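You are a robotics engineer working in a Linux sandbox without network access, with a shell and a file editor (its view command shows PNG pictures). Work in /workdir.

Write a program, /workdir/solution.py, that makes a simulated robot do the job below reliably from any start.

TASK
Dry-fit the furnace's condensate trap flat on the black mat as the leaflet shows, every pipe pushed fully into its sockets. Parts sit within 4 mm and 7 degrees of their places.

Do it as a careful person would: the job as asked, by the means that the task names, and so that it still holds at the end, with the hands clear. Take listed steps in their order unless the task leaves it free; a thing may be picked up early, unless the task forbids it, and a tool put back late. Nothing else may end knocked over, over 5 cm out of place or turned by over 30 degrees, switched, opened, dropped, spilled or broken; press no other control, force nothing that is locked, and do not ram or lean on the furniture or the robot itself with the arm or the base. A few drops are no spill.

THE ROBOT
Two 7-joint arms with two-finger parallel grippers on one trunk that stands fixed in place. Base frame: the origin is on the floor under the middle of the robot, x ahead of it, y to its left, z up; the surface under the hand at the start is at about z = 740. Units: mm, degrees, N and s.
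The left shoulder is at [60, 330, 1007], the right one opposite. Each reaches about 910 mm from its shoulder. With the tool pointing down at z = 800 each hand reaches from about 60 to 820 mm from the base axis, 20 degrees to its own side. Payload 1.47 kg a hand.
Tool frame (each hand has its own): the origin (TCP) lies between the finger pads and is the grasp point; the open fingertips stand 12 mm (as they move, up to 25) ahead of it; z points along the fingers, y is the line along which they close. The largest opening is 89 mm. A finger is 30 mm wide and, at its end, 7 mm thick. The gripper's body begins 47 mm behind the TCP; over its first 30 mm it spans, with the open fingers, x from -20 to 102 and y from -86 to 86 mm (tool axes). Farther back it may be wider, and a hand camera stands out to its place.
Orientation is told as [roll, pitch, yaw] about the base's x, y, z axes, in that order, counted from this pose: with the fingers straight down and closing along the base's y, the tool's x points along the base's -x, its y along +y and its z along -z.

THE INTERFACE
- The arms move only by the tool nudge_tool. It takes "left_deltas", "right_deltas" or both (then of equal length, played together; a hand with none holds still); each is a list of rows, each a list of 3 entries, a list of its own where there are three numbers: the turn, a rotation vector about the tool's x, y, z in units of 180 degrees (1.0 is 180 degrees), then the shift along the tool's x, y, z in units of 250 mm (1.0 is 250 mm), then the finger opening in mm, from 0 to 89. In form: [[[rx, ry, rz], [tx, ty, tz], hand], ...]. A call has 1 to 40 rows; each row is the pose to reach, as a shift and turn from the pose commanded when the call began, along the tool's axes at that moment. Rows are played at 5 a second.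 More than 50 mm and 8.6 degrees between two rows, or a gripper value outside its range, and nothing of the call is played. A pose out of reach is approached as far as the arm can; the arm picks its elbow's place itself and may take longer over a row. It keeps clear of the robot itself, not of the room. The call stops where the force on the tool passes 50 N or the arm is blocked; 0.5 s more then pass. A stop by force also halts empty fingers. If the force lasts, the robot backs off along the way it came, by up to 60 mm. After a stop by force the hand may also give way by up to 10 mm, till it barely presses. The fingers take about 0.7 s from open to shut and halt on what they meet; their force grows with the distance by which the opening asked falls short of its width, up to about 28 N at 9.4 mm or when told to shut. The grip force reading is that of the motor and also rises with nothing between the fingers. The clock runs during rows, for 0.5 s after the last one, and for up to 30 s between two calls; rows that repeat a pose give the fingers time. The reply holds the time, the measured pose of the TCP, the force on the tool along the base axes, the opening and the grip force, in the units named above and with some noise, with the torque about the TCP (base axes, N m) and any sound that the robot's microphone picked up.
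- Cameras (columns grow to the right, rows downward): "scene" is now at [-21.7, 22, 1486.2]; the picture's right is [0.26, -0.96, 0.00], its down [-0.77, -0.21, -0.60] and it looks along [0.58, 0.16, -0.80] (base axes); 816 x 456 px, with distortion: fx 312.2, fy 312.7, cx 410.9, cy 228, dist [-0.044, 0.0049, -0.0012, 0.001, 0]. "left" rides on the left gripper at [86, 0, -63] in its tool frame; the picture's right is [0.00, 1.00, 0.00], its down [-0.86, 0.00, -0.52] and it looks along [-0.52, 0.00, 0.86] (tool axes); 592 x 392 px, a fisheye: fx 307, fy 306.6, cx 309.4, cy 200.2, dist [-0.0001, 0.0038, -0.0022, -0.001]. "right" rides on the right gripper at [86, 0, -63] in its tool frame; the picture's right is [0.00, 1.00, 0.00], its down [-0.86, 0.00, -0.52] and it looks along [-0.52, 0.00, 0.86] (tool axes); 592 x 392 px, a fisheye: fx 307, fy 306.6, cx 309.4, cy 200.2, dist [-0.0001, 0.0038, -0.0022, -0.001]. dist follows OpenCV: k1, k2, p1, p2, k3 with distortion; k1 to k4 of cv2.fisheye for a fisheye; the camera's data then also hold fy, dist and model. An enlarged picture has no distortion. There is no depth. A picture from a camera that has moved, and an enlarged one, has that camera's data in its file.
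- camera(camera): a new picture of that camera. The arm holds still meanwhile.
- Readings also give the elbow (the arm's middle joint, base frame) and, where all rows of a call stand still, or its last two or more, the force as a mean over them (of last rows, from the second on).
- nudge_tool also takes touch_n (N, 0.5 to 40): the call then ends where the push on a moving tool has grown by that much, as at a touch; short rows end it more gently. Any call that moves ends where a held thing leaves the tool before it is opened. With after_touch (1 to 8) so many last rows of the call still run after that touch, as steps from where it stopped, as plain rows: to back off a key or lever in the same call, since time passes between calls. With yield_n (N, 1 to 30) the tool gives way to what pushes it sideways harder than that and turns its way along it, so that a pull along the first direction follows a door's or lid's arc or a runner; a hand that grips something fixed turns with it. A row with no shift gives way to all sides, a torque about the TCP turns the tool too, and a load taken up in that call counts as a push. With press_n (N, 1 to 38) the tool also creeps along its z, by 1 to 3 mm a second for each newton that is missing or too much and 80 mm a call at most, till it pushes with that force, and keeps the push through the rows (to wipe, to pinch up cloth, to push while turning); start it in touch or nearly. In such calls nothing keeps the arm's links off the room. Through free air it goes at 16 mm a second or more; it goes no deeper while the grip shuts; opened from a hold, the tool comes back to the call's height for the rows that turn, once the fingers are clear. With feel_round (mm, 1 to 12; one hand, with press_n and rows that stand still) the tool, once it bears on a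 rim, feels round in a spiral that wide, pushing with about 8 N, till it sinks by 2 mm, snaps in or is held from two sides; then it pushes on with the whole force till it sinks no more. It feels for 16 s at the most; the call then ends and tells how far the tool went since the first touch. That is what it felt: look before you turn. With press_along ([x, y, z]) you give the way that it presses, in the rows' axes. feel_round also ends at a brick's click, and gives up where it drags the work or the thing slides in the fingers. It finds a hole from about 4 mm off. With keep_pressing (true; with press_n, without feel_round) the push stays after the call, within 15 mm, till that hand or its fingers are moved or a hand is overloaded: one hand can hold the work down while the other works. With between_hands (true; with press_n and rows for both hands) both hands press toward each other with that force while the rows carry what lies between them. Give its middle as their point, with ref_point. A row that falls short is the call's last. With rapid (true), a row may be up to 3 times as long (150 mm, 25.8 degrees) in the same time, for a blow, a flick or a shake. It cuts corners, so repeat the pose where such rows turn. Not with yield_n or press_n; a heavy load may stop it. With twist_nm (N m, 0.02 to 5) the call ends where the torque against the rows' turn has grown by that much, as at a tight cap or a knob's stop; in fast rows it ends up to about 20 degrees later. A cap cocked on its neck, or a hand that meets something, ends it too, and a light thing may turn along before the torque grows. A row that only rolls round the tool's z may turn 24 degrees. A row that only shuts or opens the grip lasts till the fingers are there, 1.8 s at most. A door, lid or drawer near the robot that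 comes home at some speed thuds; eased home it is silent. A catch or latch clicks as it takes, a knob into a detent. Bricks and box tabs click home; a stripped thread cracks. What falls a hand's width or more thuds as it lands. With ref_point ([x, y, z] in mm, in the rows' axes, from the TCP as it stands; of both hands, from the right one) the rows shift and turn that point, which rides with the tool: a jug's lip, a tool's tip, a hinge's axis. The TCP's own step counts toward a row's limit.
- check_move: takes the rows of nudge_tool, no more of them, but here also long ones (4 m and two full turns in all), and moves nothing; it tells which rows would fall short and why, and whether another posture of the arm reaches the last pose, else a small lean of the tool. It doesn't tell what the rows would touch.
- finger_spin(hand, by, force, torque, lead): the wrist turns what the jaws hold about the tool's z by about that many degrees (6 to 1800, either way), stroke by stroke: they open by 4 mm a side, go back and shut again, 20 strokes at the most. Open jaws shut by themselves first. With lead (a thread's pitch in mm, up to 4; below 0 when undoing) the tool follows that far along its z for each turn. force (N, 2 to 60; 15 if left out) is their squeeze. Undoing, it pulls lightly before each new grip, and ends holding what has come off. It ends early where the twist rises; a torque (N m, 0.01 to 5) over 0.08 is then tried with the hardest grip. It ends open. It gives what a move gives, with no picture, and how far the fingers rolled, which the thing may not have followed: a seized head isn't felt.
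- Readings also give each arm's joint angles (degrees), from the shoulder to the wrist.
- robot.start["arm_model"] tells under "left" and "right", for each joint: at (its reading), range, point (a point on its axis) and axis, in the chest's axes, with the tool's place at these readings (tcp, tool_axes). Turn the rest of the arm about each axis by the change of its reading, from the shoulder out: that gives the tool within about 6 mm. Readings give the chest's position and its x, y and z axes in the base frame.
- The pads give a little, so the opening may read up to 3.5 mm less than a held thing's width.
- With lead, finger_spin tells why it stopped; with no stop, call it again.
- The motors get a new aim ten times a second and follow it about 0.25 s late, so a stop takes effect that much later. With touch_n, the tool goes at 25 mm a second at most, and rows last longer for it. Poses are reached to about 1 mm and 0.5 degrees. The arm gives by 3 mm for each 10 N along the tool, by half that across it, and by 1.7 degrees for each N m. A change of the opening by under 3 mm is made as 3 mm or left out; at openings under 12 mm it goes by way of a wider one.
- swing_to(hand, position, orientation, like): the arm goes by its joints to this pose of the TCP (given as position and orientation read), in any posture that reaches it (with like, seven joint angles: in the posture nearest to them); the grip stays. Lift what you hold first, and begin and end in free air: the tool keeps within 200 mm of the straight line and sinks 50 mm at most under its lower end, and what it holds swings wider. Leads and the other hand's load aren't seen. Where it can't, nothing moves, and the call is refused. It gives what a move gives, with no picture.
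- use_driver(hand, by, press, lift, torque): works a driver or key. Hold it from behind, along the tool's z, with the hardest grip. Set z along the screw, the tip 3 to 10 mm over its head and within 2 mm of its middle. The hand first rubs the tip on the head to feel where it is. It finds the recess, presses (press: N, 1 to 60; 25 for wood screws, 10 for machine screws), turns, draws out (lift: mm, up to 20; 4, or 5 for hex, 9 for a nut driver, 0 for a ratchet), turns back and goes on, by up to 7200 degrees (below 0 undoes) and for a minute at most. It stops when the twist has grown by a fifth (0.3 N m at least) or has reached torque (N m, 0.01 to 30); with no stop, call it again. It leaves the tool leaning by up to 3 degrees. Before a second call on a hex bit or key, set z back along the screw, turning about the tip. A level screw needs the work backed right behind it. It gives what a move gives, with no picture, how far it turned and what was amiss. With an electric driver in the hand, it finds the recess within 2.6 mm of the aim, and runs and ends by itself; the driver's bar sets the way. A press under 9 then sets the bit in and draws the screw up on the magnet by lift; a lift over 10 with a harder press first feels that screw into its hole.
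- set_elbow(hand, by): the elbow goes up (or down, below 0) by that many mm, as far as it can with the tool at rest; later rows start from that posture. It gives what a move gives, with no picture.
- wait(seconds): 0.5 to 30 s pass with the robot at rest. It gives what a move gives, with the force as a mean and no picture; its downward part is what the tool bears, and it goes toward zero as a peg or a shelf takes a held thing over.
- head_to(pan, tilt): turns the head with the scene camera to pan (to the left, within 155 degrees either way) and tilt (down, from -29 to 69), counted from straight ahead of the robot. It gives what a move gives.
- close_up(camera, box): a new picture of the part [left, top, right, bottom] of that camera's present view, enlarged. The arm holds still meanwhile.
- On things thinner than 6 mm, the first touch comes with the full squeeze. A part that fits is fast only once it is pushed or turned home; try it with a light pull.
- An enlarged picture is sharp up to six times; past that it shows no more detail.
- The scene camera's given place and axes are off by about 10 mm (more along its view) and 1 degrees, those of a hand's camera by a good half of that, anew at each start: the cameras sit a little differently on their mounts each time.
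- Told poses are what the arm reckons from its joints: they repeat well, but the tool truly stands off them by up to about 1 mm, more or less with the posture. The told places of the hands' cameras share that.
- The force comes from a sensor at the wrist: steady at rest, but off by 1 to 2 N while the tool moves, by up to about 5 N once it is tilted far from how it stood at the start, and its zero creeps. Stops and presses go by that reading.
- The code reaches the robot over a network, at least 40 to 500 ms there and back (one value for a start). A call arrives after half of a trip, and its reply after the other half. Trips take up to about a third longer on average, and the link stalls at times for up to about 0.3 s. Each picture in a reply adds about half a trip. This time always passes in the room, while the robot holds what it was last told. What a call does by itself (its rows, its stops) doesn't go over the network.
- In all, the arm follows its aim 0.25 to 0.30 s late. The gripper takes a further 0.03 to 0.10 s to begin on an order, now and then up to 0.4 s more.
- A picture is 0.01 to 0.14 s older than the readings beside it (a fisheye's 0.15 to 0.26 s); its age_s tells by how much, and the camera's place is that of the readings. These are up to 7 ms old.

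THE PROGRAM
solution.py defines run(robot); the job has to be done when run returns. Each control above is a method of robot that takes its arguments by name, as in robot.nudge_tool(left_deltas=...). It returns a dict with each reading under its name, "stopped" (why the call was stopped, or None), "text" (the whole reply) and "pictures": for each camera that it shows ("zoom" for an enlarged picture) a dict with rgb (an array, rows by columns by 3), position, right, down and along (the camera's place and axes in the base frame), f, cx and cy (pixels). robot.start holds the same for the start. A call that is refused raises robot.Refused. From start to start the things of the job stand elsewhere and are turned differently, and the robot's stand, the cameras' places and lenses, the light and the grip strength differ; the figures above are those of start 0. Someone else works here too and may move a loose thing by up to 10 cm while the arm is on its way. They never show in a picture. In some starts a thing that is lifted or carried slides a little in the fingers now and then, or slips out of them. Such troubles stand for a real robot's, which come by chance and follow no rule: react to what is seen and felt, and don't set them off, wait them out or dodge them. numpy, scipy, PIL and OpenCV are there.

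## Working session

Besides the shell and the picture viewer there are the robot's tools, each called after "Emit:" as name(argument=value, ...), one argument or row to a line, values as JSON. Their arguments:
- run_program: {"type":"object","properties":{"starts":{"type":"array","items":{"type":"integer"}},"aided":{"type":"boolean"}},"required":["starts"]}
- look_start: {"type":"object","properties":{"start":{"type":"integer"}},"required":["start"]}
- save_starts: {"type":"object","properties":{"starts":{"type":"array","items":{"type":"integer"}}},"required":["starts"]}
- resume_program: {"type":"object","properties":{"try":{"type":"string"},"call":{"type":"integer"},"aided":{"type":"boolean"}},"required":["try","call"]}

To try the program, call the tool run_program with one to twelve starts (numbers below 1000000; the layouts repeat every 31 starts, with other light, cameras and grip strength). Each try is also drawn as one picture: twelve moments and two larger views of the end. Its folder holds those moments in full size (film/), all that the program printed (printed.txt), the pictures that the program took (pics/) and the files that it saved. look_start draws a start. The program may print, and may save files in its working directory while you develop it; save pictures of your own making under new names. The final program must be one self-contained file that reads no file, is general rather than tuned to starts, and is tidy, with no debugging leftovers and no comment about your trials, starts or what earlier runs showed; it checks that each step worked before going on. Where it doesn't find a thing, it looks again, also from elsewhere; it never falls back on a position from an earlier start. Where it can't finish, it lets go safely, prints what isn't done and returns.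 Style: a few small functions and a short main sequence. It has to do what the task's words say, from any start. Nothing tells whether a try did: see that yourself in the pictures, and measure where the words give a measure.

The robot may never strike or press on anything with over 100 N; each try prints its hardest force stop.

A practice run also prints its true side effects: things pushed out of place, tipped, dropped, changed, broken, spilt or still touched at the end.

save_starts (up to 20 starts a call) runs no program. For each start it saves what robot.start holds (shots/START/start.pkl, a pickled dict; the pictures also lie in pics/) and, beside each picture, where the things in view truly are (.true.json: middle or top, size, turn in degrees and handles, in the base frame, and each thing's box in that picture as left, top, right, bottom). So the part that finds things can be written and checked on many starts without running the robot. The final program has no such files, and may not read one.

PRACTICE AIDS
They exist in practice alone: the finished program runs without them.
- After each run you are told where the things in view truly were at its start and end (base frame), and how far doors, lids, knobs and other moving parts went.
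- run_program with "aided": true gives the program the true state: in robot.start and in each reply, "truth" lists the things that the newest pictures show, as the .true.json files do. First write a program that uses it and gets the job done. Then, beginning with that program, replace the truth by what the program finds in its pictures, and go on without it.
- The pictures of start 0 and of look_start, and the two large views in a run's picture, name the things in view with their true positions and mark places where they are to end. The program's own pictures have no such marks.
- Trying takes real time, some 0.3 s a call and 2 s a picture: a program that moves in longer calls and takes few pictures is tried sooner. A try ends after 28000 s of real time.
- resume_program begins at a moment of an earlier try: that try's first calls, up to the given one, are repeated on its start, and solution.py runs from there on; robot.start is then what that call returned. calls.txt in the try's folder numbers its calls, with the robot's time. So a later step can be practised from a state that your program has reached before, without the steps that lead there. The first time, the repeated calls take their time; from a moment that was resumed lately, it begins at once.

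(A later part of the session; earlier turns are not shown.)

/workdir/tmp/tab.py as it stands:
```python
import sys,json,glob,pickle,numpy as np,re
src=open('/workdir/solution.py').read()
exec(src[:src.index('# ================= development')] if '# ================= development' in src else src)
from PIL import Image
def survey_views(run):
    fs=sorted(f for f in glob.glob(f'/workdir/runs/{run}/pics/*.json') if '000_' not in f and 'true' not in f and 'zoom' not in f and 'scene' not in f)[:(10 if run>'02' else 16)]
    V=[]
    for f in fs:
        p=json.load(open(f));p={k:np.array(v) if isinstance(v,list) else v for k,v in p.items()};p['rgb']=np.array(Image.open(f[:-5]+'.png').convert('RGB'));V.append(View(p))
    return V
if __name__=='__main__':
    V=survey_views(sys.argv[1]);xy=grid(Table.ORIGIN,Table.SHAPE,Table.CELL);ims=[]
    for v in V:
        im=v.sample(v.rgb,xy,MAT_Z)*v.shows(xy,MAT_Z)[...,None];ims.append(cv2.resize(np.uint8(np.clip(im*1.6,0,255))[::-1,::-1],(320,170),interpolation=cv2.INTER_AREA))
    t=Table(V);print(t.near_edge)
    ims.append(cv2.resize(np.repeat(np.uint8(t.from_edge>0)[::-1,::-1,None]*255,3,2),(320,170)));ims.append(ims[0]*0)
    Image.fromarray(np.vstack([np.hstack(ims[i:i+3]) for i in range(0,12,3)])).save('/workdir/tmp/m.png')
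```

```bash
cd /workdir && cat p_arm.py p_plan.py
```

```text
# ---------------------------------------------------------------- the hands
# A hand's pose is an array (x, y, z, heading, lean). The heading points to the camera's side,
# and a positive lean tips the gripper's body that way.

DOWN = np.diag([-1.0, 1.0, -1.0])
CAMERA = np.array([86.0, 0.0, -63.0])
FINGER_HALF_WIDTH, FINGER_THICKNESS = 15.0, 13.0
REST_POSTURE = [-10, -28, -5, 138, -2, 70, -14]
BODY = np.array([(x, y * side, z) for side in (1, -1) for x, y, z in (
    (-15, 30, 25), (15, 30, 25), (-20, 86, -47), (20, 86, -47), (110, 25, -47), (115, 25, -90),
    (-57, 40, -93), (-45, 45, -250), (45, 45, -250))], float)


class Trouble(Exception):
    """A step did not go as planned."""


def tool_axes(pose):
    return turn("z", pose[3] - 180) @ DOWN @ turn("y", -pose[4])


def tool_points(pose, points):
    return pose[:3] + points @ tool_axes(pose).T


def wrist(pose):
    return tool_points(pose, np.array([0, 0, -247.0]))


def raised(pose, height):
    return pose + (0, 0, height, 0, 0)


def shifted(pose, offset):
    return pose + np.r_[offset, 0, 0, 0]


def low_pose(spot, height, heading, lean, opening, gap=2.0):
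    """The pose with the fingertips just over the mat and the fingers' middle through a point."""
    tip = np.interp(opening, [26, 33, 45, 53, 60, 70, 89], [25.5, 25, 23.8, 22.6, 21.4, 19.2, 12.5])
    tilt = np.radians(lean)
    z = MAT_Z + gap + tip * np.cos(tilt) + FINGER_HALF_WIDTH * abs(np.sin(tilt))
    return np.r_[spot + unit(heading) * (z - height) * np.tan(tilt), z, heading, lean]


def camera_pose(eye, heading, lean):
    pose = np.r_[eye, heading, lean].astype(float)
    pose[:3] -= tool_axes(pose) @ CAMERA
    return pose


class Hand:
    def __init__(self, robot, readings, name):
        self.robot, self.readings, self.name = robot, readings, name
        self.side = 1 if name == "left" else -1
        self.shoulder = np.array([60.0, 330.0 * self.side, 1007.0])
        self.rest = np.array([380.0, 420.0 * self.side, 1000.0, 0.0, 0.0])
        self.opening = 89.0
        self.mounting = np.zeros(6)
        self.source = None  # where it last took hold of a part

    def read(self, name):
        return np.array(self.readings[f"{self.name}_{name}"], float)

    def axes(self):
        return turn("xyz", self.read("orientation")) @ DOWN

    def pose(self):
        axes = self.axes()
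        return np.r_[self.read("position"), bearing(axes[:, 1]) + 90, bearing(-axes[2, ::-2])]

    def twist(self, pose):
        """The wrist's turn from pointing the camera away from the shoulder."""
        return wrap(pose[3] - bearing(pose[:2] - self.shoulder[:2]))

    def slack(self, pose):
        """How much farther the arm could stretch."""
        arm = wrist(pose) - self.shoulder
        return 648 - np.hypot(np.linalg.norm(arm[:2]) - 76, arm[2])

    def between(self, start, goal, step=45):
        """Poses on the straight way, with the wrist turning the way that does not wind it up."""
        change = goal - start
        swing = bearing(goal[:2] - self.shoulder[:2]) - bearing(start[:2] - self.shoulder[:2])
        change[3] = self.twist(goal) - self.twist(start) + swing
        count = int(max(np.linalg.norm(change[:3]) / step, np.hypot(*change[3:]) / 7.5)) + 1
        return [start + change * k / count for k in range(1, count + 1)]

    def play(self, rows, **options):
        rows = [[list(map(float, spin)), list(map(float, shift)), float(self.opening)] for spin, shift in rows]
        self.readings.update(self.robot.nudge_tool(**{f"{self.name}_deltas": rows}, **options))
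        if self.readings["stopped"] and "touch_n" not in options:
            raise Trouble(f"the {self.name} hand was stopped: {self.readings['stopped']}")

    def move(self, *goals, opening=None, step=45, settle=0, **options):
        self.opening = self.opening if opening is None else opening
        path = [self.pose()]
        for goal in goals:
            path += self.between(path[-1], goal, step)
        path = path[1:] + path[-1:] * settle
        for first in range(0, len(path), 40):
            position, axes = self.read("position"), self.axes()
            self.play([(Rotation.from_matrix(axes.T @ tool_axes(pose)).as_rotvec() / np.pi,
                        (pose[:3] - position) @ axes / 250) for pose in path[first:first + 40]], **options)
            if self.readings["stopped"]:
                break
        if "touch_n" not in options and np.linalg.norm(self.read("position") - goals[-1][:3]) > 12:
            raise Trouble(f"the {self.name} hand did not reach its goal")

    def trim(self, goal):
        """Take out what is left between the hand and its goal, half at a time."""
        for _ in range(4):
            error = self.pose() - goal
            error[3] = wrap(error[3])
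            if np.linalg.norm(error[:3]) < 0.65 and abs(error[3]) < 0.4:
                return
            self.move(goal + error / 2, settle=2)

    def shift(self, offset, settle=2):
        """Move on from the commanded pose, so that a push that is already there is kept."""
        count = int(np.linalg.norm(offset) / 5) + 1
        steps = [min(k / count, 1) for k in range(1, count + 1 + settle)]
        self.play([(np.zeros(3), share * offset @ self.axes() / 250) for share in steps])

    def set_opening(self, opening):
        self.opening = opening
        self.shift(np.zeros(3), settle=1)

    def holds(self, width):
        return abs(self.read("opening") - width + 1) < 4.5 and self.read("gripper_force") > 8

    def unwind(self):
        """Swing to the rest pose, in a posture that leaves every joint room to turn."""
        if np.abs(self.read("joint angles") - REST_POSTURE).max() > 25:
            with suppress(self.robot.Refused):
                self.readings.update(self.robot.swing_to(
                    hand=self.name, position=self.rest[:3].tolist(), orientation=[0, 0, -180], like=REST_POSTURE))

    def picture(self):
        return View(self.robot.camera(camera=self.name)["pictures"][self.name], self.mounting)


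# ---------------------------------------------------------------- the leaflet's steps
# In the trap's frame: where each part sits, the number of the step whose part takes it, the way it
# is pushed, and the spot at the far end of that straight run where the other hand backs it.

Step = namedtuple("Step", "kind place host push backstop")
STEPS = [
    Step("grey tee", (0, 0, 90), None, 0, (82, 0)),
    Step("long pipe", (-82, 0, 0), 0, 0, (36, 0)),
    Step("elbow", (-164, 0, -90), 1, 0, (36, 0)),
    Step("short pipe", (-164, -47, 90), 2, 90, (-164, 13.2)),
    Step("elbow", (-164, -94, 0), 3, 90, (-164, 13.2)),
    Step("medium pipe", (-102, -94, 0), 4, 180, (-177.2, -94)),
    Step("white tee", (-40, -94, -90), 5, 180, (-177.2, -94)),
    Step("short pipe", (-40, -141, -90), 6, 90, (-40, -77.4)),
    Step("medium pipe", (22, -94, 0), 6, 180, (-177.2, -94)),
    Step("short pipe", (0, 47, 90), 0, -90, (0, -16.6)),
    Step("short pipe", (47, 0, 0), 0, 180, (-177.2, 0)),
    Step("adapter", (0, 70, 90), 9, -90, (0, -16.6)),
    Step("cap", (70, 0, 0), 10, 180, (-177.2, 0)),
    Step("barb", (-40, -164, -90), 7, 90, (-40, -77.4)),
]
RUN_ENDS = [STEPS[number] for number in (4, 8, 11, 12, 13)]
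TRAP_MIDDLE = (-50, -48)
STAGING_GAP = SOCKET_DEPTH + 11
PLAY = 0.042  # the slope at which a pipe hangs in its socket, unless its end rests on the mat
PINCH_AT = 22.0  # how far behind its free end a pipe is gripped to tip it level


def seated(trap, step, gap=0.0):
    """The step's part in the trap, or drawn out of its seat by gap."""
    back = np.r_[gap * unit(step.push), 0]
    return Part(step.kind, compose(trap, step.place - back), fitted=gap < SOCKET_DEPTH)


def host_of(step):
    return None if step.host is None else STEPS[step.host]


def is_pipe(step):
    return step.kind.endswith("pipe")


def line_of(part, step):
    """The pose of a step's part, turned to face the way that it is pushed."""
    return part.pose + (0, 0, step.push - step.place[2])


def ends(step):
    """How far the step's part reaches behind and ahead of its origin, along the push."""
    along = np.vstack(seated(np.zeros(3), step).pieces())[:, :2] @ unit(step.push)
    return np.array([along.min(), along.max()]) - step.place[:2] @ unit(step.push)


def on_line(trap, step, along):
    """The point that lies this far ahead of the step's seat."""
    return transform(line_of(seated(trap, step), step), (along, 0))


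def offset(trap, step, part):
    """How far a part lies out of its seat, to the left of it, and turned from it."""
    along, aside, spin = compose(invert(line_of(seated(trap, step), step)), line_of(part, step))
    return np.array([-along, aside, wrap(spin)])


# ---------------------------------------------------------------- planning

LIFT = 45.0


class Table:
    """A map of the mat, and of the leaflet and whatever else stands behind it."""
    ORIGIN, SHAPE, CELL = np.array([220.0, -800.0]), (340, 640), 2.5

    def __init__(self, views):
        xy = grid(self.ORIGIN, self.SHAPE, self.CELL)
        dark, seen = np.zeros((2, *self.SHAPE))
        for view in views:
            light, shown = view.sample(view.light, xy, MAT_Z), view.shows(xy, MAT_Z)
            dark += shown & (light < 1.5 * np.percentile(light[shown & (view.slant(xy) < 35)], 35))
            seen += shown
        beside_robot = np.abs(np.abs(xy[0, :, 1]) - 290) < 160
        share = dark[:, beside_robot].sum(axis=1) / (seen[:, beside_robot].sum(axis=1) + 1)
        self.near_edge = xy[np.argmax(gaussian_filter1d(share, 2, order=1)[:120]), 0, 0]
        mat = cv2.morphologyEx(np.uint8(2 * dark >= seen), cv2.MORPH_CLOSE, np.ones((21, 21)))
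        mat = cv2.morphologyEx(np.pad(mat, 1), cv2.MORPH_OPEN, np.ones((81, 81)))[1:-1, 1:-1] > 0
        mat &= xy[..., 0] >= self.near_edge
        wall = ~mat & (xy[..., 0] > self.near_edge + 200)
        self.from_edge = distance_transform_edt(mat) * self.CELL
        self.from_wall = (distance_transform_edt(~wall) - distance_transform_edt(wall)) * self.CELL

    def read(self, image, points):
        return map_coordinates(image, ((points[:, :2] - self.ORIGIN) / self.CELL).T, order=1, mode="nearest")

    def on_mat(self, part):
        """How far the part lies inside the mat's rim."""
        return self.read(self.from_edge, np.vstack(part.pieces())).min()

    def headroom(self, pose):
        """How far a hand stays from the leaflet, which leans back."""
        points = tool_points(pose, BODY)
        return (self.read(self.from_wall, points) + 0.4 * (points[:, 2] - MAT_Z)).min()

    def room(self, parts):
        """A function that tells how far each of some points lies from these parts."""
        taken = footprint([piece for part in parts for piece in part.pieces()], self.ORIGIN, self.SHAPE, self.CELL)
        distances = cv2.distanceTransform(1 - taken, cv2.DIST_L2, 5) * self.CELL
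        return lambda points: self.read(distances, points)

    def strain(self, hand, pose):
        """A cost that grows as a pose nears the arm's limits or the leaflet, and is infinite beyond."""
        margins = np.array([hand.slack(pose) - 8, 2 * (160 - abs(hand.twist(pose))), 2 * (self.headroom(pose) - 6)])
        return np.inf if margins.min() < 0 else np.sum(np.maximum(40 - margins, 0) ** 2) / 40


def finger_points(pose, opening):
    """The outline of the fingers up to the height of the parts."""
    return tool_points(pose, np.array([(x, side * (opening / 2 + y), z) for side in (1, -1) for z in (24, -8)
                                       for x in (-15, 0, 15) for y in (0, FINGER_THICKNESS)]))


def grip_pose(part, grip, flip, lean):
    x, y, closing, width = grip
    return low_pose(transform(part.pose, (x, y)), part.height(), part.pose[2] + closing + flip, lean, width)


Carry = namedtuple("Carry", "cost hand width pick place")


def carries(table, hands, part, goal, room):
    """The ways to take a part and lay it down at a pose, best first."""
    kind, ways = KINDS[part.kind], []
    for hand, grip, flip, lean in product(hands, kind.grips, (90, -90), (0, -10, 10, -19, 19, -28)):
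        def cost(pose):
            gap = room(finger_points(pose, grip[3] + 12)).min()
            return np.inf if gap < 1 else table.strain(hand, pose) + 3 * max(8 - gap, 0)

        pick = grip_pose(part, grip, flip, lean)
        pick_cost = cost(pick) + abs(lean) + 5 * kind.grips.index(grip)
        for twin in range(0, 360, kind.twin) if np.isfinite(pick_cost) else ():
            place = grip_pose(part.at(goal + (0, 0, twin)), grip, flip, lean)
            effort = abs(hand.twist(place) - hand.twist(pick)) / 20 - hand.slack(pick) / 30
            ways.append(Carry(pick_cost + cost(place) + effort, hand, grip[3], pick, place))
    return sorted((way for way in ways if np.isfinite(way.cost)), key=lambda way: way.cost)


def detour(table, way, room):
    """A stop between pick and place that leads round the other parts rather than over them."""
    hand, middle = way.hand, raised((way.pick + way.place) / 2, LIFT)
    twist = (hand.twist(way.pick) + hand.twist(way.place)) / 2

    def cost(stop):
        legs = [np.linspace(end[:2], stop[:2], 30) for end in (way.pick, way.place)]
        lengths = [np.linalg.norm(leg[-1] - leg[0]) * (1 + 8 * np.mean(room(leg) < 30)) for leg in legs]
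        return sum(lengths) + np.ptp(lengths) / 100 + table.strain(hand, stop)

    spots = grid(middle[:2] - 240, (17, 17), 30).reshape(-1, 2)
    spots = [middle[:2], *spots[table.read(table.from_edge, spots) > 70]]
    return min((np.r_[spot, middle[2], bearing(spot - hand.shoulder[:2]) + twist, middle[4]] for spot in spots),
               key=cost)


def free_poses(table, part, room, near):
    """Poses on the mat with room all round the part, the nearest first."""
    spots = grid(np.array([table.near_edge + 60, -520]), (12, 36), 30).reshape(-1, 2)
    for spot in sorted(spots, key=lambda spot: np.linalg.norm(spot - near)):
        for spin in (0, 45, -45, 90, -90):
            laid = part.at(np.r_[spot, part.pose[2] + spin])
            if table.on_mat(laid) > 40 and room(np.vstack([*laid.pieces(), laid.pose])).min() > 30:
                yield laid.pose


def reach_toward(pose, way):
    """How far the gripper's body stands out from the TCP along a way on the mat."""
    return ((tool_points(pose, BODY)[:, :2] - pose[:2]) @ way).max()


def from_arm(hand, pose, point):
    """How far a point lies from the line of an arm, seen from above."""
    line = np.linspace(hand.shoulder, wrist(pose), 60)
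    return np.linalg.norm((line - point)[:, :2], axis=1).min()


class Joint(namedtuple("Joint", "step pusher holder flip lean hold_flip hold_lean")):
    """Which hand does what at a step, and how it stands."""

    def heading(self, trap):
        return trap[2] + self.step.push + self.flip

    def grip(self, part):
        """The pusher's pose across the part's axis."""
        line, kind = line_of(part, self.step), KINDS[part.kind]
        return low_pose(transform(line, (kind.handle, 0)), part.height(), line[2] + self.flip, self.lean,
                        2 * kind.radius)

    def backing(self, trap, clearance=0.0):
        """The holder's pose with the sides of its fingers at the backstop."""
        push = trap[2] + self.step.push
        behind = FINGER_HALF_WIDTH / np.cos(np.radians(self.hold_lean)) + clearance
        return low_pose(transform(trap, self.step.backstop) + behind * unit(push), AXIS_Z,
                        push + self.hold_flip, self.hold_lean, 0)

    def pinch(self, pipe, level=False):
        """The pusher's grip behind the free end of the host pipe: as it sags, or with the pipe tipped level."""
        host = host_of(self.step)
        line, (rear, front) = line_of(pipe, host), ends(host)
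        pose = low_pose(transform(line, (rear + PINCH_AT, 0)), AXIS_Z, line[2] + self.flip, 0, 2 * PIPE_R)
        slope = level * min(PLAY, (FITTING_R - PIPE_R) / (front - rear))
        return pose + (0, 0, slope * (front - rear - PINCH_AT), 0, np.degrees(slope) * unit(self.flip)[0])


def plan_joint(table, hands, trap, step):
    """The roles and postures that keep the hands farthest from each other and from their limits."""
    way = unit(trap[2] + step.push)

    def cost(joint):
        grip, hold = joint.grip(seated(trap, step)), joint.backing(trap)
        apart = (hold[:2] - grip[:2]) @ way - reach_toward(grip, way) - reach_toward(hold, -way)
        if apart < 12 or (grip[1] - hold[1]) * joint.pusher.side < -60:
            return np.inf
        poses = [joint.grip(seated(trap, step, STAGING_GAP))]
        if host_of(step) and not is_pipe(step):
            poses.append(joint.pinch(seated(trap, host_of(step))))
        strain = sum(table.strain(joint.pusher, pose) for pose in poses) + table.strain(joint.holder, hold)
        passing = min(from_arm(joint.pusher, grip, wrist(hold)), from_arm(joint.holder, hold, wrist(grip)))
        crowding = 1.5 * max(45 - apart, 0) + 3 * max(110 - passing, 0)
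        return strain + crowding + abs(joint.lean) + 2 * abs(joint.hold_lean)

    postures = list(product((180, 0), (0, 8, -8, 16), (0, 180), (0, 9, -9)))
    best = min((Joint(step, *pair, *posture) for pair in (hands, hands[::-1]) for posture in postures), key=cost)
    if np.isinf(cost(best)):
        raise Trouble("the hands cannot both get at the joint")
    return best
```

```bash
cd /workdir && sed -n 1,330p p_job.py
```

```text
# ---------------------------------------------------------------- moving about and looking

CLEAR_Z = 812.0
CLOSE_UP, OVERVIEW = 180.0, 340.0
SURVEY = [((580, 430, 1120), 90, -20), ((580, 230, 1120), 90, -20), ((560, 280, 1080), 0, -15),
          ((580, 370, 1080), -90, -12), ((580, 90, 1120), -90, -20)]


class Cell:
    """The robot's hands, and what is known of the table, the loose parts and the trap."""

    def __init__(self, robot):
        readings = dict(robot.start)
        self.hands = [Hand(robot, readings, name) for name in ("left", "right")]
        self.table = None
        self.trap = None
        self.loose = []
        self.laid = {}  # the part of each step, once it lies in its seat or in front of it
        self.todo = list(STEPS)

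    def home(self):
        """Where the trap is built: as near as leaves room for the first elbow at the mat's edge."""
        return np.array([max(self.table.near_edge + 220, 520), 45, 0])

    def partner(self, hand):
        return self.hands[hand is self.hands[0]]

    def others(self, part):
        return [other for other in [*self.laid.values(), *self.loose] if other is not part]

    def note(self, views):
        """Bring the list of loose parts up to date with these pictures."""
        laid = list(self.laid.values())
        kept = disjoint([part for part in self.loose if not any(view.holds(part, 30) for view in views)], laid)
        seen = [part for view in views for part in detect(view, laid) if self.table.on_mat(part) > 4]
        self.loose = kept + disjoint(seen, laid + kept)

    def unknown(self, views):
        """The spots on the mat where these pictures show something that is not a known part."""
        spots = [spot for view in views for spot in strays(view, self.others(None))]
        return [spot for spot in spots if self.table.read(self.table.from_edge, spot[None]) > 15]

    def forget(self, step):
        """Take a step, and those that build on it, as not done."""
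        self.laid.pop(step, None)
        self.todo = [other for other in STEPS if other == step or other in self.todo]
        for other in STEPS:
            if host_of(other) == step:
                self.forget(other)


def rise(hand):
    if hand.pose()[2] < CLEAR_Z - 6:
        hand.move(raised(hand.pose(), CLEAR_Z - hand.pose()[2]), step=25)


def travel(cell, hand, goal, **options):
    """Go to a pose above the parts, round the leaflet if it is in the way."""
    rise(hand)
    start = hand.pose()
    for limit in (np.inf, *range(800, 399, -50)):
        route = [start, *(np.r_[min(pose[0], limit), pose[1:]] for pose in (start, goal)), goal]
        if all(cell.table.headroom(pose) > 4 for pose in hand.between(*route[1:3], 20)[:-1]):
            break
    stops = [pose for before, pose in zip(route, route[1:]) if not np.array_equal(before, pose)]
    hand.move(*stops or [goal], **options)


def beside(cell, hand, pose):
    """A pose to this hand's side of another, where it can turn without touching the other hand."""
    poses = [pose + (back, 120 * hand.side, 30, 0, 0) for back in (0, -40)]
    return min(poses, key=lambda pose: cell.table.strain(hand, pose))


def withdraw(cell, hand):
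    rise(hand)
    if np.linalg.norm(hand.read("position") - cell.partner(hand).read("position")) < 340:
        hand.move(beside(cell, hand, hand.pose()))


def park(cell, hand):
    if np.linalg.norm(hand.read("position") - hand.rest[:3]) > 20:
        withdraw(cell, hand)
        travel(cell, hand, hand.rest)
        hand.unwind()


def lower(hand, pose):
    """Come down on a pose from above, slowly enough to stop at anything in the way."""
    hand.move(pose, touch_n=12)
    if hand.read("position")[2] - pose[2] > 4:
        raise Trouble(f"the {hand.name} hand met something on its way down")
    hand.trim(pose)


def look(cell, hand, spot, heading, height=CLOSE_UP, aside=25.0, swings=range(-165, 181, 15)):
    """A picture of a spot, from the camera's heading or the nearest to it that the arm can manage."""
    def option(swing, lean, pull):
        eye = spot + aside * unit(heading + swing) + pull * unit(bearing(hand.shoulder[:2] - spot))
        pose = camera_pose(np.r_[eye, AXIS_Z + height], heading + swing, lean)
        return abs(swing) / 3 + abs(lean + 15) + 1.5 * pull + cell.table.strain(hand, pose), pose

    cost, pose = min((option(*choice) for choice in product(swings, (-15, -5, -25), (0, 35, 70))),
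                     key=lambda way: way[0])
    if np.isinf(cost):
        raise Trouble(f"the {hand.name} hand cannot get a view")
    park(cell, cell.partner(hand))
    travel(cell, hand, pose, settle=5, opening=89)
    return hand.picture()


def overview(hand):
    views = []
    for (x, y, z), heading, lean in SURVEY:
        hand.move(camera_pose((x, y * hand.side, z), heading * hand.side, lean), settle=5, opening=89)
        views.append(hand.picture())
    hand.move(hand.rest)
    hand.unwind()
    return views


def survey(cell):
    """Map the table and the parts, and find how each hand's camera sits."""
    for hand in cell.hands:
        hand.unwind()
        hand.move(hand.rest)
    views = {hand: overview(hand) for hand in cell.hands}
    for hand in cell.hands:
        hand.mounting = calibrate(views[hand])
    every = [view for own in views.values() for view in own]
    cell.table = Table(every)
    cell.note(every)
    for hand in cell.hands:
        mark = min(cell.loose, key=lambda part: np.linalg.norm(part.pose[:2] - (500, 250 * hand.side)))
        views[hand] += [look(cell, hand, mark.pose[:2], heading) for heading in (90, 0, -90)]
        hand.mounting = calibrate(views[hand])


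def brush(cell, hand, spot, heading):
    """Draw the fingertips over a spot, just above the parts that lie flat, to topple one that does not."""
    strokes = [[low_pose(spot + reach * unit(heading), AXIS_Z, heading + side, 0, 0, gap=2 * FITTING_R + 2)
                for reach in (-50, 30)] for side in (90, -90)]
    cost, (start, end) = min(((sum(cell.table.strain(hand, pose) for pose in stroke), stroke) for stroke in strokes),
                             key=lambda way: way[0])
    if np.isfinite(cost):
        travel(cell, hand, raised(start, LIFT), opening=0)
        lower(hand, start)
        hand.move(end, step=4, touch_n=12)


def uncover(cell, spot):
    """Look closely at something that was not recognised, and brush over it till it is."""
    hand = cell.hands[int(spot[1] < 0)]
    for heading in (0, 110, -110, 55, -55, None):
        view = look(cell, hand, spot, 0)
        cell.note([view])
        spots = [other for other in cell.unknown([view]) if np.linalg.norm(other - spot) < 90]
        if not spots or heading is None:
            return
        spot = spots[0]
        brush(cell, hand, spot, heading)


def search(cell):
    """Look over the whole mat again, and closer if a part is missing."""
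    for hand in cell.hands:
        park(cell, hand)
    views = [view for hand in cell.hands for view in overview(hand)]
    cell.note(views)
    for spot in cell.unknown(views)[:3]:
        if len(cell.loose) + len(cell.laid) < len(STEPS):
            uncover(cell, spot)


def examine(cell, hand, part, heading):
    """The part as it lies now, seen from close by."""
    for height in (CLOSE_UP, OVERVIEW, CLOSE_UP, OVERVIEW, CLOSE_UP):
        cell.note([look(cell, hand, part.pose[:2], heading, height)])
        same = [(np.linalg.norm(other.pose[:2] - part.pose[:2]), other) for other in cell.loose if other.kind == part.kind]
        distance, nearest = min(same, key=lambda entry: entry[0], default=(np.inf, None))
        if distance < 40 and height == CLOSE_UP:
            return orient_cap(cell, hand, nearest) if part.kind == "cap" else nearest
        if height == OVERVIEW:
            if distance > 250:
                break
            part = nearest
    raise Trouble(f"the {part.kind} is not where it was")


def orient_cap(cell, hand, cap):
    """The cap's outline is much the same either way round, so look into one of its ends."""
    view = look(cell, hand, cap.pose[:2], cap.pose[2], 160, aside=125, swings=(0, 180, 20, -20, 160, 200))
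    seen = refine(view, cap, cell.others(cap))
    mouth_faces_camera = (view.eye[:2] - cap.pose[:2]) @ unit(cap.pose[2]) < 0
    if faces_open_end(view, seen) != mouth_faces_camera:
        cap.pose[2] += 180
    return cap


# ---------------------------------------------------------------- fetching

def take(cell, hand, pose, width):
    travel(cell, hand, raised(pose, LIFT), opening=min(width + 12, 89))
    lower(hand, pose)
    hand.source = pose
    hand.set_opening(width - 12)
    if not hand.holds(width):
        raise Trouble(f"the {hand.name} hand did not get a grip")


def release(hand):
    hand.set_opening(min(hand.read("opening") + 13, 89))


def carry(cell, part, goal, way):
    hand = way.hand
    park(cell, cell.partner(hand))
    stops = detour(cell.table, way, cell.table.room(cell.others(part))), raised(way.place, LIFT)
    take(cell, hand, way.pick, way.width)
    hand.move(raised(way.pick, LIFT), step=20)
    for stop in stops:
        travel(cell, hand, stop, step=35)
    lower(hand, raised(way.place, 0.5))
    if not hand.holds(way.width):
        raise Trouble(f"the {part.kind} slipped out")
    part.pose = goal.copy()
    release(hand)
    hand.move(raised(way.place, LIFT), step=25)


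def route(cell, part, goals):
    """The next pose to lay the part at, and how: at a goal if possible, else on the way to one."""
    table, room = cell.table, cell.table.room(cell.others(part))
    for goal in goals:
        for way in carries(table, cell.hands, part, goal, room)[:1]:
            return goal, way, True
    for goal in goals[:1]:
        for stop in islice(free_poses(table, part, room, (part.pose[:2] + 2 * goal[:2]) / 3), 300):
            if carries(table, cell.hands, part.at(stop), goal, room):
                for way in carries(table, cell.hands, part, stop, room)[:1]:
                    return stop, way, False
    raise Trouble(f"no way to move the {part.kind}")


def bring(cell, part, goals):
    """Lay the part at one of these poses."""
    for _ in range(3):
        _, way, _ = route(cell, part, goals)
        part = examine(cell, way.hand, part, way.pick[3])
        pose, way, arrived = route(cell, part, goals)
        carry(cell, part, pose, way)
        if arrived:
            return part
    raise Trouble(f"the {part.kind} did not get to its place")


def lane(trap, step):
    """Points that cover the space which a step needs for its part and the fingers."""
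    rear = ends(step)[0] - STAGING_GAP - 30
    front = np.subtract(step.backstop, step.place[:2]) @ unit(step.push) + 55
    points = grid(np.array([rear, -55]), (int((front - rear) / 5), 23), 5).reshape(-1, 2)
    return transform(line_of(seated(trap, step), step), points)


def in_the_way(cell, step):
    points = lane(cell.trap, step)
    return [part for part in cell.loose if cell.table.room([part])(points).min() < 2]


def set_aside(cell, part):
    """Lay a part where none of the steps needs the space."""
    lanes = np.vstack([lane(cell.trap, step) for step in STEPS])
    room = cell.table.room(cell.others(part))
    poses = (pose for pose in free_poses(cell.table, part, room, part.pose[:2])
             if np.linalg.norm(lanes - pose[:2], axis=1).min() > 75)
    bring(cell, part, list(islice(poses, 20)))


def stage(cell, step, gap):
    """Clear the step's lane and lay its part there, this far in front of its seat."""
    goal = seated(cell.trap, step, gap).pose
    for _ in range(8):
        blocking = in_the_way(cell, step)
        stock = [part for part in cell.loose if part.kind == step.kind]
        if not stock:
            raise Trouble(f"the {step.kind} is not to be seen")
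        part = min(stock, key=lambda part: (part.support < 0.8, part not in blocking,
                                            np.linalg.norm(part.pose[:2] - goal[:2])))
        blocking = [other for other in blocking if other is not part]
        if not blocking:
            return bring(cell, part, [goal])
        set_aside(cell, blocking[0])
    raise Trouble(f"no room for the {step.kind}")


# ---------------------------------------------------------------- measuring the trap

def trap_motion(cell, view):
    """How the joined parts have moved as a whole: a little, or else to anywhere in the picture."""
    joined, staged = ([part for part in cell.laid.values() if part.fitted == state] for state in (True, False))
    near = fit(view, joined, staged, wide=True)
    if near.support > 0.3:
        return near.motion
    shape = [transform(invert(cell.trap), piece) for part in joined for piece in part.pieces()]
    for pose in matches(top_view(view), shape, np.arange(0, 360, 6)) if len(joined) > 1 else ():
        rough = compose(pose, invert(cell.trap))
        far = fit(view, [part.at(compose(rough, part.pose)) for part in joined], wide=True)
        if far.support > 0.7:
            return compose(far.motion, rough)
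    return np.zeros(3)


def built_on(cell, step):
    return any(host_of(other) == step for other in cell.laid)


def enclosed(cell, step):
    """Whether the step's part is a pipe that has a fitting at its other end too."""
    return is_pipe(step) and built_on(cell, step)


def anchor_of(step):
    """The fitting from which the step's pipe, or the pipe that takes its fitting, sets out."""
    host = host_of(step) or step
    return host_of(host) if is_pipe(host) else host


def anchored(cell, step):
    """The trap's frame, shifted to where the step's anchor was seen."""
    anchor = anchor_of(step)
```

```bash
cd /workdir && sed -n 330,600p p_job.py; cat p_dev.py; cat tmp/plan.py
```

```text
    anchor = anchor_of(step)
    return cell.trap + (cell.laid[anchor].pose - seated(cell.trap, anchor).pose) * (1, 1, 0)


def locate(cell, view, step, reach):
    """A step's part in a picture: where it last lay, or up to so far out along the line of its socket."""
    trap, others = anchored(cell, step), [part for other, part in cell.laid.items() if other != step]
    part = refine(view, cell.laid[step], others, wide=not is_pipe(step))
    if enclosed(cell, step):
        part.pose[:2] += offset(trap, step, part)[0] * unit(trap[2] + step.push)
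    else:
        tries = [refine(view, seated(trap, step, gap), others) for gap in range(0, reach + 1, 7)]
        part = max(part, *tries, key=lambda part: part.merit)
    part.fitted = offset(trap, step, part)[0] < SOCKET_DEPTH - 4
    return part


def best_frame(cell, steps):
    """The pose of the trap that suits the parts of these steps best."""
    def misfit(trap):
        return np.ravel([offset(trap, step, cell.laid[step]) * (1, 1, 0.5) for step in steps])

    return least_squares(misfit, cell.trap, loss="soft_l1").x


def measure(cell, view, current=None):
    """Find the trap as a whole, then each of its parts that is in view."""
    motion = trap_motion(cell, view)
    cell.trap = compose(motion, cell.trap)
    cell.laid = {step: cell.laid[step].at(compose(motion, cell.laid[step].pose)) for step in STEPS if step in cell.laid}
    for step, last in list(cell.laid.items()):
        if view.slant(last.pose[:2]) < 38 and view.shows(last.pose[:2]):
            part = locate(cell, view, step, 42 if step == current else 14)
            if part.support > 0.5 and (np.abs(offset(cell.trap, step, part)) < (48, 25, 15)).all():
                cell.laid[step] = part
            elif view.holds(last, 38) and not built_on(cell, step):
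                cell.forget(step)
                raise Trouble(f"the {step.kind} was not where it had been")
    settled = [step for step, part in cell.laid.items() if part.fitted and step != current and not enclosed(cell, step)]
    cell.trap = best_frame(cell, settled or STEPS[:1])
    cell.note([view])


def inspect_trap(cell, hand, heading, current=None):
    measure(cell, look(cell, hand, transform(cell.trap, TRAP_MIDDLE), heading, OVERVIEW), current)


def inspect_joint(cell, joint):
    """Look with the pusher's camera; how far the step's part is out of its seat, aside and turned."""
    step = joint.step
    rear = ends(step)[0] - STAGING_GAP
    front = np.linalg.norm(np.subtract(step.place, anchor_of(step).place)[:2]) + 25
    middle, height = on_line(cell.trap, step, (rear + front) / 2), max(CLOSE_UP, 1.15 * (front - rear))
    measure(cell, look(cell, joint.pusher, middle, joint.heading(cell.trap), height), step)
    return offset(anchored(cell, step), step, cell.laid[step])


def faults(cell):
    """Look at the whole trap; for the tee and for each run's last part, how much setting it right would gain."""
    inspect_trap(cell, cell.hands[0], 0)
    steps = [step for step in STEPS if not enclosed(cell, step)]
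    gains = {STEPS[0]: 2.5 * abs(offset(cell.trap, STEPS[0], cell.laid[STEPS[0]])[2])}
    for end in RUN_ENDS:
        line = invert(line_of(seated(cell.trap, end), end))
        shifts = [transform(line, [cell.laid[step].pose[:2], seated(cell.trap, step).pose[:2]]) for step in steps]
        along = [seen[0] - place[0] for seen, place in shifts if abs(place[1]) < 1]
        _, aside, spin = offset(cell.trap, end, cell.laid[end])
        gains[end] = max(np.ptp(along), *np.abs(along), abs(aside), abs(spin) / 2)
    return gains


# ---------------------------------------------------------------- joining

SQUEEZE_N = 2.5
DRAW = 10.0
BACK_OFF = 14.0


def glide(hand, goal):
    """Slide what the hand holds a short way, in which nothing should resist it."""
    start = hand.pose()
    hand.move(goal, step=1.5, settle=1)
    if np.linalg.norm(hand.read("position") - goal[:3]) > 3.5:
        hand.move(start, step=3)
        raise Trouble(f"what the {hand.name} hand holds has caught")


def set_down(cell, joint, part, goal, rise=0.0):
    """Grip a fitting and shift it to a pose nearby, raised a little on the way."""
    hand = joint.pusher
    take(cell, hand, joint.grip(part), 2 * FITTING_R)
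    hand.move(raised(joint.grip(part), rise))
    glide(hand, raised(joint.grip(goal), rise))
    hand.move(joint.grip(goal), settle=2)
    hand.trim(joint.grip(goal))
    release(hand)


def thread(cell, joint):
    """Start a fitting on its pipe: stand it at the sagging end, then lift the pipe and draw it in."""
    step, hand, host = joint.step, joint.pusher, host_of(joint.step)
    fitting, pipe = cell.laid[step], cell.laid[host]
    line = compose(pipe.pose, invert(np.array(host.place, float)))
    cell.laid[step] = seated(line, step, SOCKET_DEPTH + 1)
    set_down(cell, joint, fitting, cell.laid[step], rise=3)
    take(cell, hand, joint.pinch(pipe), 2 * PIPE_R)
    level = joint.pinch(pipe, level=True)
    hand.move(level, settle=2)
    hand.trim(level)
    glide(hand, shifted(level, -DRAW * unit(line[2] + step.push)))
    release(hand)


def back_up(cell, joint):
    """Set the holder's fingers behind the far end of the run; they stand apart at the tee's open socket."""
    hand, clear = joint.holder, joint.backing(cell.trap, BACK_OFF)
    opening = 14 if joint.step.backstop == STEPS[1].backstop else 0
    travel(cell, hand, beside(cell, hand, raised(clear, LIFT)), opening=opening)
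    hand.move(raised(clear, LIFT), settle=2)
    lower(hand, clear)
    hand.move(joint.backing(cell.trap, 2), step=3, settle=2)


def aim(cell, joint, trap, gap):
    """The pusher's pose that holds its part at the socket's height, this far in front of the seat."""
    part = cell.laid[joint.step]
    return raised(joint.grip(part.at(seated(trap, joint.step, gap).pose)), AXIS_Z - part.height())


def enter(cell, joint):
    """Bring a pipe's end into its socket."""
    step, host = joint.step, host_of(joint.step)
    mouth = on_line(cell.trap, step, ends(step)[1] - SOCKET_DEPTH)
    seen = transform(compose(cell.laid[host].pose, invert(seated(cell.trap, host).pose)), mouth)
    start, goal = (aim(cell, joint, cell.trap + np.r_[seen - mouth, 0], gap) for gap in (STAGING_GAP - 3, 10))
    joint.pusher.move(start, step=4, settle=2)
    joint.pusher.trim(start)
    glide(joint.pusher, goal)


def squeeze(joint, way):
    """Press the run together with the holder, till the pusher feels it."""
    unloaded = joint.pusher.read("wrist_force")[:2]
    for _ in range(8):
        joint.holder.shift(np.r_[-2 * way, 0], settle=2)
        if (unloaded - joint.pusher.read("wrist_force")[:2]) @ way > SQUEEZE_N:
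            return


def push_home(cell, joint):
    """Grip the step's part and slide it to the stop, while the other hand backs the trap."""
    step, pusher, holder, part = joint.step, joint.pusher, joint.holder, cell.laid[joint.step]
    take(cell, pusher, joint.grip(part), 2 * KINDS[step.kind].radius)
    back_up(cell, joint)
    if is_pipe(step) and not part.fitted:
        enter(cell, joint)
    glide(pusher, aim(cell, joint, cell.trap, 0))
    pusher.trim(aim(cell, joint, cell.trap, 0))
    squeeze(joint, unit(cell.trap[2] + step.push))
    holder.move(joint.backing(cell.trap, BACK_OFF), step=3, settle=2)
    release(pusher)
    cell.laid[step] = seated(cell.trap, step)
    park(cell, holder)


def lay_first(cell, step):
    """Lay the grey tee where the trap is to be built."""
    cell.trap = cell.home()
    tee = examine(cell, cell.hands[0], stage(cell, step, 0), 90)
    if (np.abs(offset(cell.trap, step, tee)) > (6, 8, 3)).any():
        raise Trouble("the grey tee did not stay where it was laid")
    cell.loose.remove(tee)
    cell.trap = compose(tee.pose, invert(np.array(step.place, float)))
    cell.laid[step] = seated(cell.trap, step)


def join(cell, step):
    """Fit a step's part, if it is not in yet, and see that it sits."""
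    joint = plan_joint(cell.table, cell.hands, cell.trap, step)
    if step not in cell.laid:
        if not is_pipe(step):
            join(cell, host_of(step))
        cell.laid[step] = stage(cell, step, STAGING_GAP)
        cell.loose.remove(cell.laid[step])
    drawn = 0
    for _ in range(8):
        gap, _, spin = inspect_joint(cell, joint)
        if gap < 2.2 and abs(spin) < 5:
            return
        if is_pipe(step) or gap < SOCKET_DEPTH + drawn - 2.5:
            push_home(cell, joint)
            drawn = 0
        elif cell.laid[step].support < 0.78 and drawn >= 0:
            brush(cell, joint.pusher, cell.laid[step].pose[:2], cell.trap[2] + step.push)
            drawn = -1
        else:
            thread(cell, joint)
            drawn = DRAW
        inspect_trap(cell, joint.pusher, joint.heading(cell.trap), step)
    raise Trouble(f"the {step.kind} does not go fully home")


def true_up(cell):
    """Set the tee straight, or push a run together again, for as long as that is worth it."""
    for _ in range(10):
        step, gain = max(faults(cell).items(), key=lambda entry: entry[1])
        if gain < 2:
            return
        joint = plan_joint(cell.table, cell.hands, cell.trap, step)
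        inspect_joint(cell, joint)
        if host_of(step):
            push_home(cell, joint)
        else:
            set_down(cell, joint, cell.laid[step], seated(cell.trap, step))
    if max(faults(cell).values()) > 4:
        raise Trouble("not every part sits true")


def let_go(cell):
    """Put back whatever is carried, open both hands and take them away."""
    for hand in cell.hands:
        if hand.read("gripper_force") > 8 and hand.read("opening") > 20 and hand.pose()[2] > hand.source[2] + 8:
            travel(cell, hand, raised(hand.source, LIFT), step=35)
            hand.move(hand.source, touch_n=6)
        if 0 < hand.opening < 89:
            release(hand)
    for hand in cell.hands:
        park(cell, hand)


def build(cell):
    """Do the steps that are left, in the leaflet's order."""
    while cell.todo:
        step = cell.todo[0]
        (join if host_of(step) else lay_first)(cell, step)
        cell.todo.remove(step)
    true_up(cell)


def run(robot):
    cell = Cell(robot)
    for _ in range(15):
        try:
            if cell.table:
                let_go(cell)
                search(cell)
            else:
                survey(cell)
            build(cell)
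            break
        except (Trouble, robot.Refused) as trouble:
            setback = str(trouble)
    else:
        print(f"Not done: {setback}. Still to fit: {', '.join(step.kind for step in cell.todo) or 'nothing'}.")
    with suppress(Trouble, robot.Refused):
        let_go(cell)


# ================= development shim (not part of the final program)
import builtins, pickle, traceback, time as _time
np.set_printoptions(precision=1,suppress=True,linewidth=200)
_log=open('log.txt','w');_calls=open('trace.txt','w');_S={'truth':{},'n':0,'t':0,'views':[],'last':None}
def log(*a): builtins.print(f"[{_S['n']} t{_S['t']:.0f}]",*a,file=_log);_log.flush()
def print(*a): log('PRINT',*a);builtins.print(*a)
def _tpart(t):
    n=t['name'];c=np.array(t['centre'][:2]);y=t['yaw']
    if 'tee' in n: p=Part(n.split()[0]+' tee',np.r_[c-9.7*unit(y),y])
    elif 'elbow' in n: p=Part('elbow',np.r_[c-9.7*(unit(y)+unit(y+90)),y])
    elif 'pipe' in n: p=Part(n.split()[0]+' pipe',np.r_[c,y+90])
    elif 'cap' in n: p=Part('cap',np.r_[c,y+90])
    elif 'adapter' in n: p=Part('adapter',np.r_[c+10.5*unit(y),y+180])
    elif 'barb' in n: p=Part('barb',np.r_[c-12*unit(y),y])
    else: return None
    p.raw=t;return p
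def _true(part):
    T=[p for p in map(_tpart,_S['last'] or []) if p and p.kind==part.kind]
    if not T: return '(no truth)'
    t=min(T,key=lambda t:np.linalg.norm(t.pose[:2]-part.pose[:2]));e=part.pose-t.pose;tw=KINDS[part.kind].twin;e[2]=(e[2]+tw/2)%tw-tw/2
    return f"err{e} z{t.raw['centre'][2]} tilt{t.raw['tilt']}"
class _Spy:
    def __init__(s,r): s.r=r;s.start=r.start;s.Refused=r.Refused
    def __getattr__(s,name):
        def call(**k):
            _S['n']+=1
            r=getattr(s.r,name)(**k)
            if 'time_s' in r: _S['t']=r['time_s']
            if r.get('truth') is not None and name in('camera','close_up'): _S['last']=r['truth']
            if name=='nudge_tool':
                h='left' if 'left_deltas' in k else 'right';o='right' if h=='left' else 'left'
                builtins.print(_S['n'],r['time_s'],h[0],len(k[h+'_deltas']),r[h+'_position'],r[h+'_orientation'],'F',r[h+'_wrist_force'],'M',r[h+'_moment'],'o',r[h+'_opening'],r[h+'_gripper_force'],'|',r[o+'_position'],r[o+'_orientation'],r[o+'_wrist_force'],'q',np.round(r[h+'_joint angles']).astype(int).tolist(),file=_calls)
                ex=[l for l in r['text'].split('\n') if l and 'joints allow' not in l and not l.startswith(('time_s','left_','right_','chest','head','truth'))]
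                if ex: log('  reply:',' / '.join(ex)[:260])
            else: builtins.print(_S['n'],name,file=_calls)
            _calls.flush();return r
        return call
def _wrap(name,after=None,before=None):
    f=globals()[name]
    def g(*a,**k):
        if before: before(*a,**k)
        try: r=f(*a,**k)
        except Trouble as t:
            if not getattr(t,'logged',0): log('TROUBLE in',name,t);t.logged=1
            raise
        if after: after(r,*a,**k)
        return r
    globals()[name]=g
def _errors(T,steps,trap):
    """true offsets (out, aside, spin) of the steps' parts from the best rigid fit, and the worst in the grey tee's frame"""
    got={}
    for st in steps:
        w=seated(trap,st);C=[p for p in T if p.kind==st.kind and np.linalg.norm(p.pose[:2]-w.pose[:2])<45]
        if C:
            t=min(C,key=lambda t:np.linalg.norm(t.pose[:2]-w.pose[:2]));tw=KINDS[st.kind].twin
            if st.kind in('barb','adapter','cap') and abs(wrap(t.pose[2]-w.pose[2]))>90: t=_tpart({**t.raw,'yaw':t.raw['yaw']+180})
            t.pose[2]=w.pose[2]+(t.pose[2]-w.pose[2]+tw/2)%tw-tw/2;got[st]=t
    if not got: return 'no truth'
    near={st:t for st,t in got.items() if offset(trap,st,t)[0]<12} or got
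    f=lambda tr:np.concatenate([offset(tr,st,t)*(1,1,0.3) for st,t in near.items()])
    best=least_squares(f,trap).x
    out=' '.join('%d:%.1f,%.1f,%.0f'%(STEPS.index(st),*offset(best,st,t))+('z%d'%t.raw['centre'][2] if 'pipe' in st.kind or t.raw['centre'][2]!=757 else '') for st,t in got.items())
    w=max(np.hypot(*offset(best,st,t)[:2]) for st,t in near.items())
    g=''
    if STEPS[0] in got:
        tg=compose(got[STEPS[0]].pose,invert(np.array(STEPS[0].place,float)));g=' G-frame %.1f'%max(np.hypot(*offset(tg,st,t)[:2]) for st,t in near.items())
    return f'worst {w:.1f}{g} frame err {trap-best} | {out}'
def _seen(v,cell,*a,**k):
    _S['views'].append(dict(n=_S['n'],picture=v.picture,mounting=a[0].mounting,truth=_S['last'],trap=cell.trap,laid=[(STEPS.index(s),p.pose,p.fitted) for s,p in cell.laid.items()],loose=[(p.kind,p.pose) for p in cell.loose]))
    _S['hand']=a[0]
def _measured(r,c,v,*a):
    h=_S['hand'];st=[s for s in STEPS if s in c.laid and v.slant(c.laid[s].pose[:2])<38 and v.shows(c.laid[s].pose[:2])]
    log('  measure',h.name[0],'H%.0f'%(v.eye[2]-AXIS_Z),'trap',c.trap,'|',' '.join('%d:%.1f,%.1f,%.1f'%(STEPS.index(s),*offset(c.trap,s,c.laid[s]))+('(s%.2f)'%c.laid[s].support if c.laid[s].support<0.85 else '') for s in st))
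    if _S['last']: log('     TRUE',_errors([p for p in map(_tpart,_S['last']) if p],[s for s in STEPS if s in c.laid],c.trap))
_wrap('look',_seen)
_wrap('survey',lambda r,c:log('survey edge',c.table.near_edge,len(c.loose),'parts',[h.mounting for h in c.hands]))
_wrap('examine',lambda p,c,h,*a:log(' examine',h.name[0],p.kind,p.pose,'s%.2f'%p.support,_true(p)))
_wrap('carry',None,lambda c,p,g,w:log(' carry',w.hand.name[0],p.kind,'w',w.width,w.pick,'->',w.place))
_wrap('join',None,lambda c,s:log('STEP',STEPS.index(s),s.kind))
_wrap('lay_first',None,lambda c,s:log('STEP 0'))
_wrap('search',lambda r,c:log(' found',len(c.loose),'loose',len(c.laid),'laid'),lambda c,*a:log('SEARCH',a))
_wrap('plan_joint',lambda j,*a:log(' joint',j.pusher.name[0],j[3:]))
_wrap('measure',_measured)
_wrap('faults',lambda r,c:log('INSPECT',{STEPS.index(s):round(float(g),1) for s,g in r.items()}))
_wrap('brush',None,lambda c,h,*a:log(' BRUSH',h.name[0],*a))
_wrap('uncover',None,lambda c,*a:log(' UNCOVER',*a))
for _n in('thread','push_home'): _wrap(_n,(lambda n:lambda r,c,j,*a:log(' ',n,'ok'))(_n))
def _sq(r,j,w): log('  squeezed: pusher %.1f holder %.1f N, holder at %s'%(-j.pusher.read('wrist_force')[:2]@w,j.holder.read('wrist_force')[:2]@w,'%.1f'%((j.holder.pose()-j.backing(_S['cell'].trap))[:2]@w)))
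_wrap('squeeze',_sq)
_wrap('build');_wrap('let_go')
_wrap('survey',None,lambda c:_S.update(cell=c))
_run=run
def run(robot):
    try: _run(_Spy(robot))
    except Exception: log(traceback.format_exc());raise
    finally: pickle.dump(_S['views'],open('views.pkl','wb'));log('END')
import sys
sys.path.insert(0,'/workdir/tmp')
from tab import *
for run in sys.argv[1:]:
    V=survey_views(run);t=Table(V)
    hands=[Hand(None,{},n) for n in('left','right')]
    trap=np.array([max(t.near_edge+220,520),45,0.]);out=[]
    for k,st in enumerate(STEPS):
        try: j=plan_joint(t,hands,trap,st);out.append('%d%s%d,%d,%d,%d'%(k,j.pusher.name[0],*j[3:]))
        except Trouble: out.append('%d:FAIL'%k)
    print(run,t.near_edge,' '.join(out))
```

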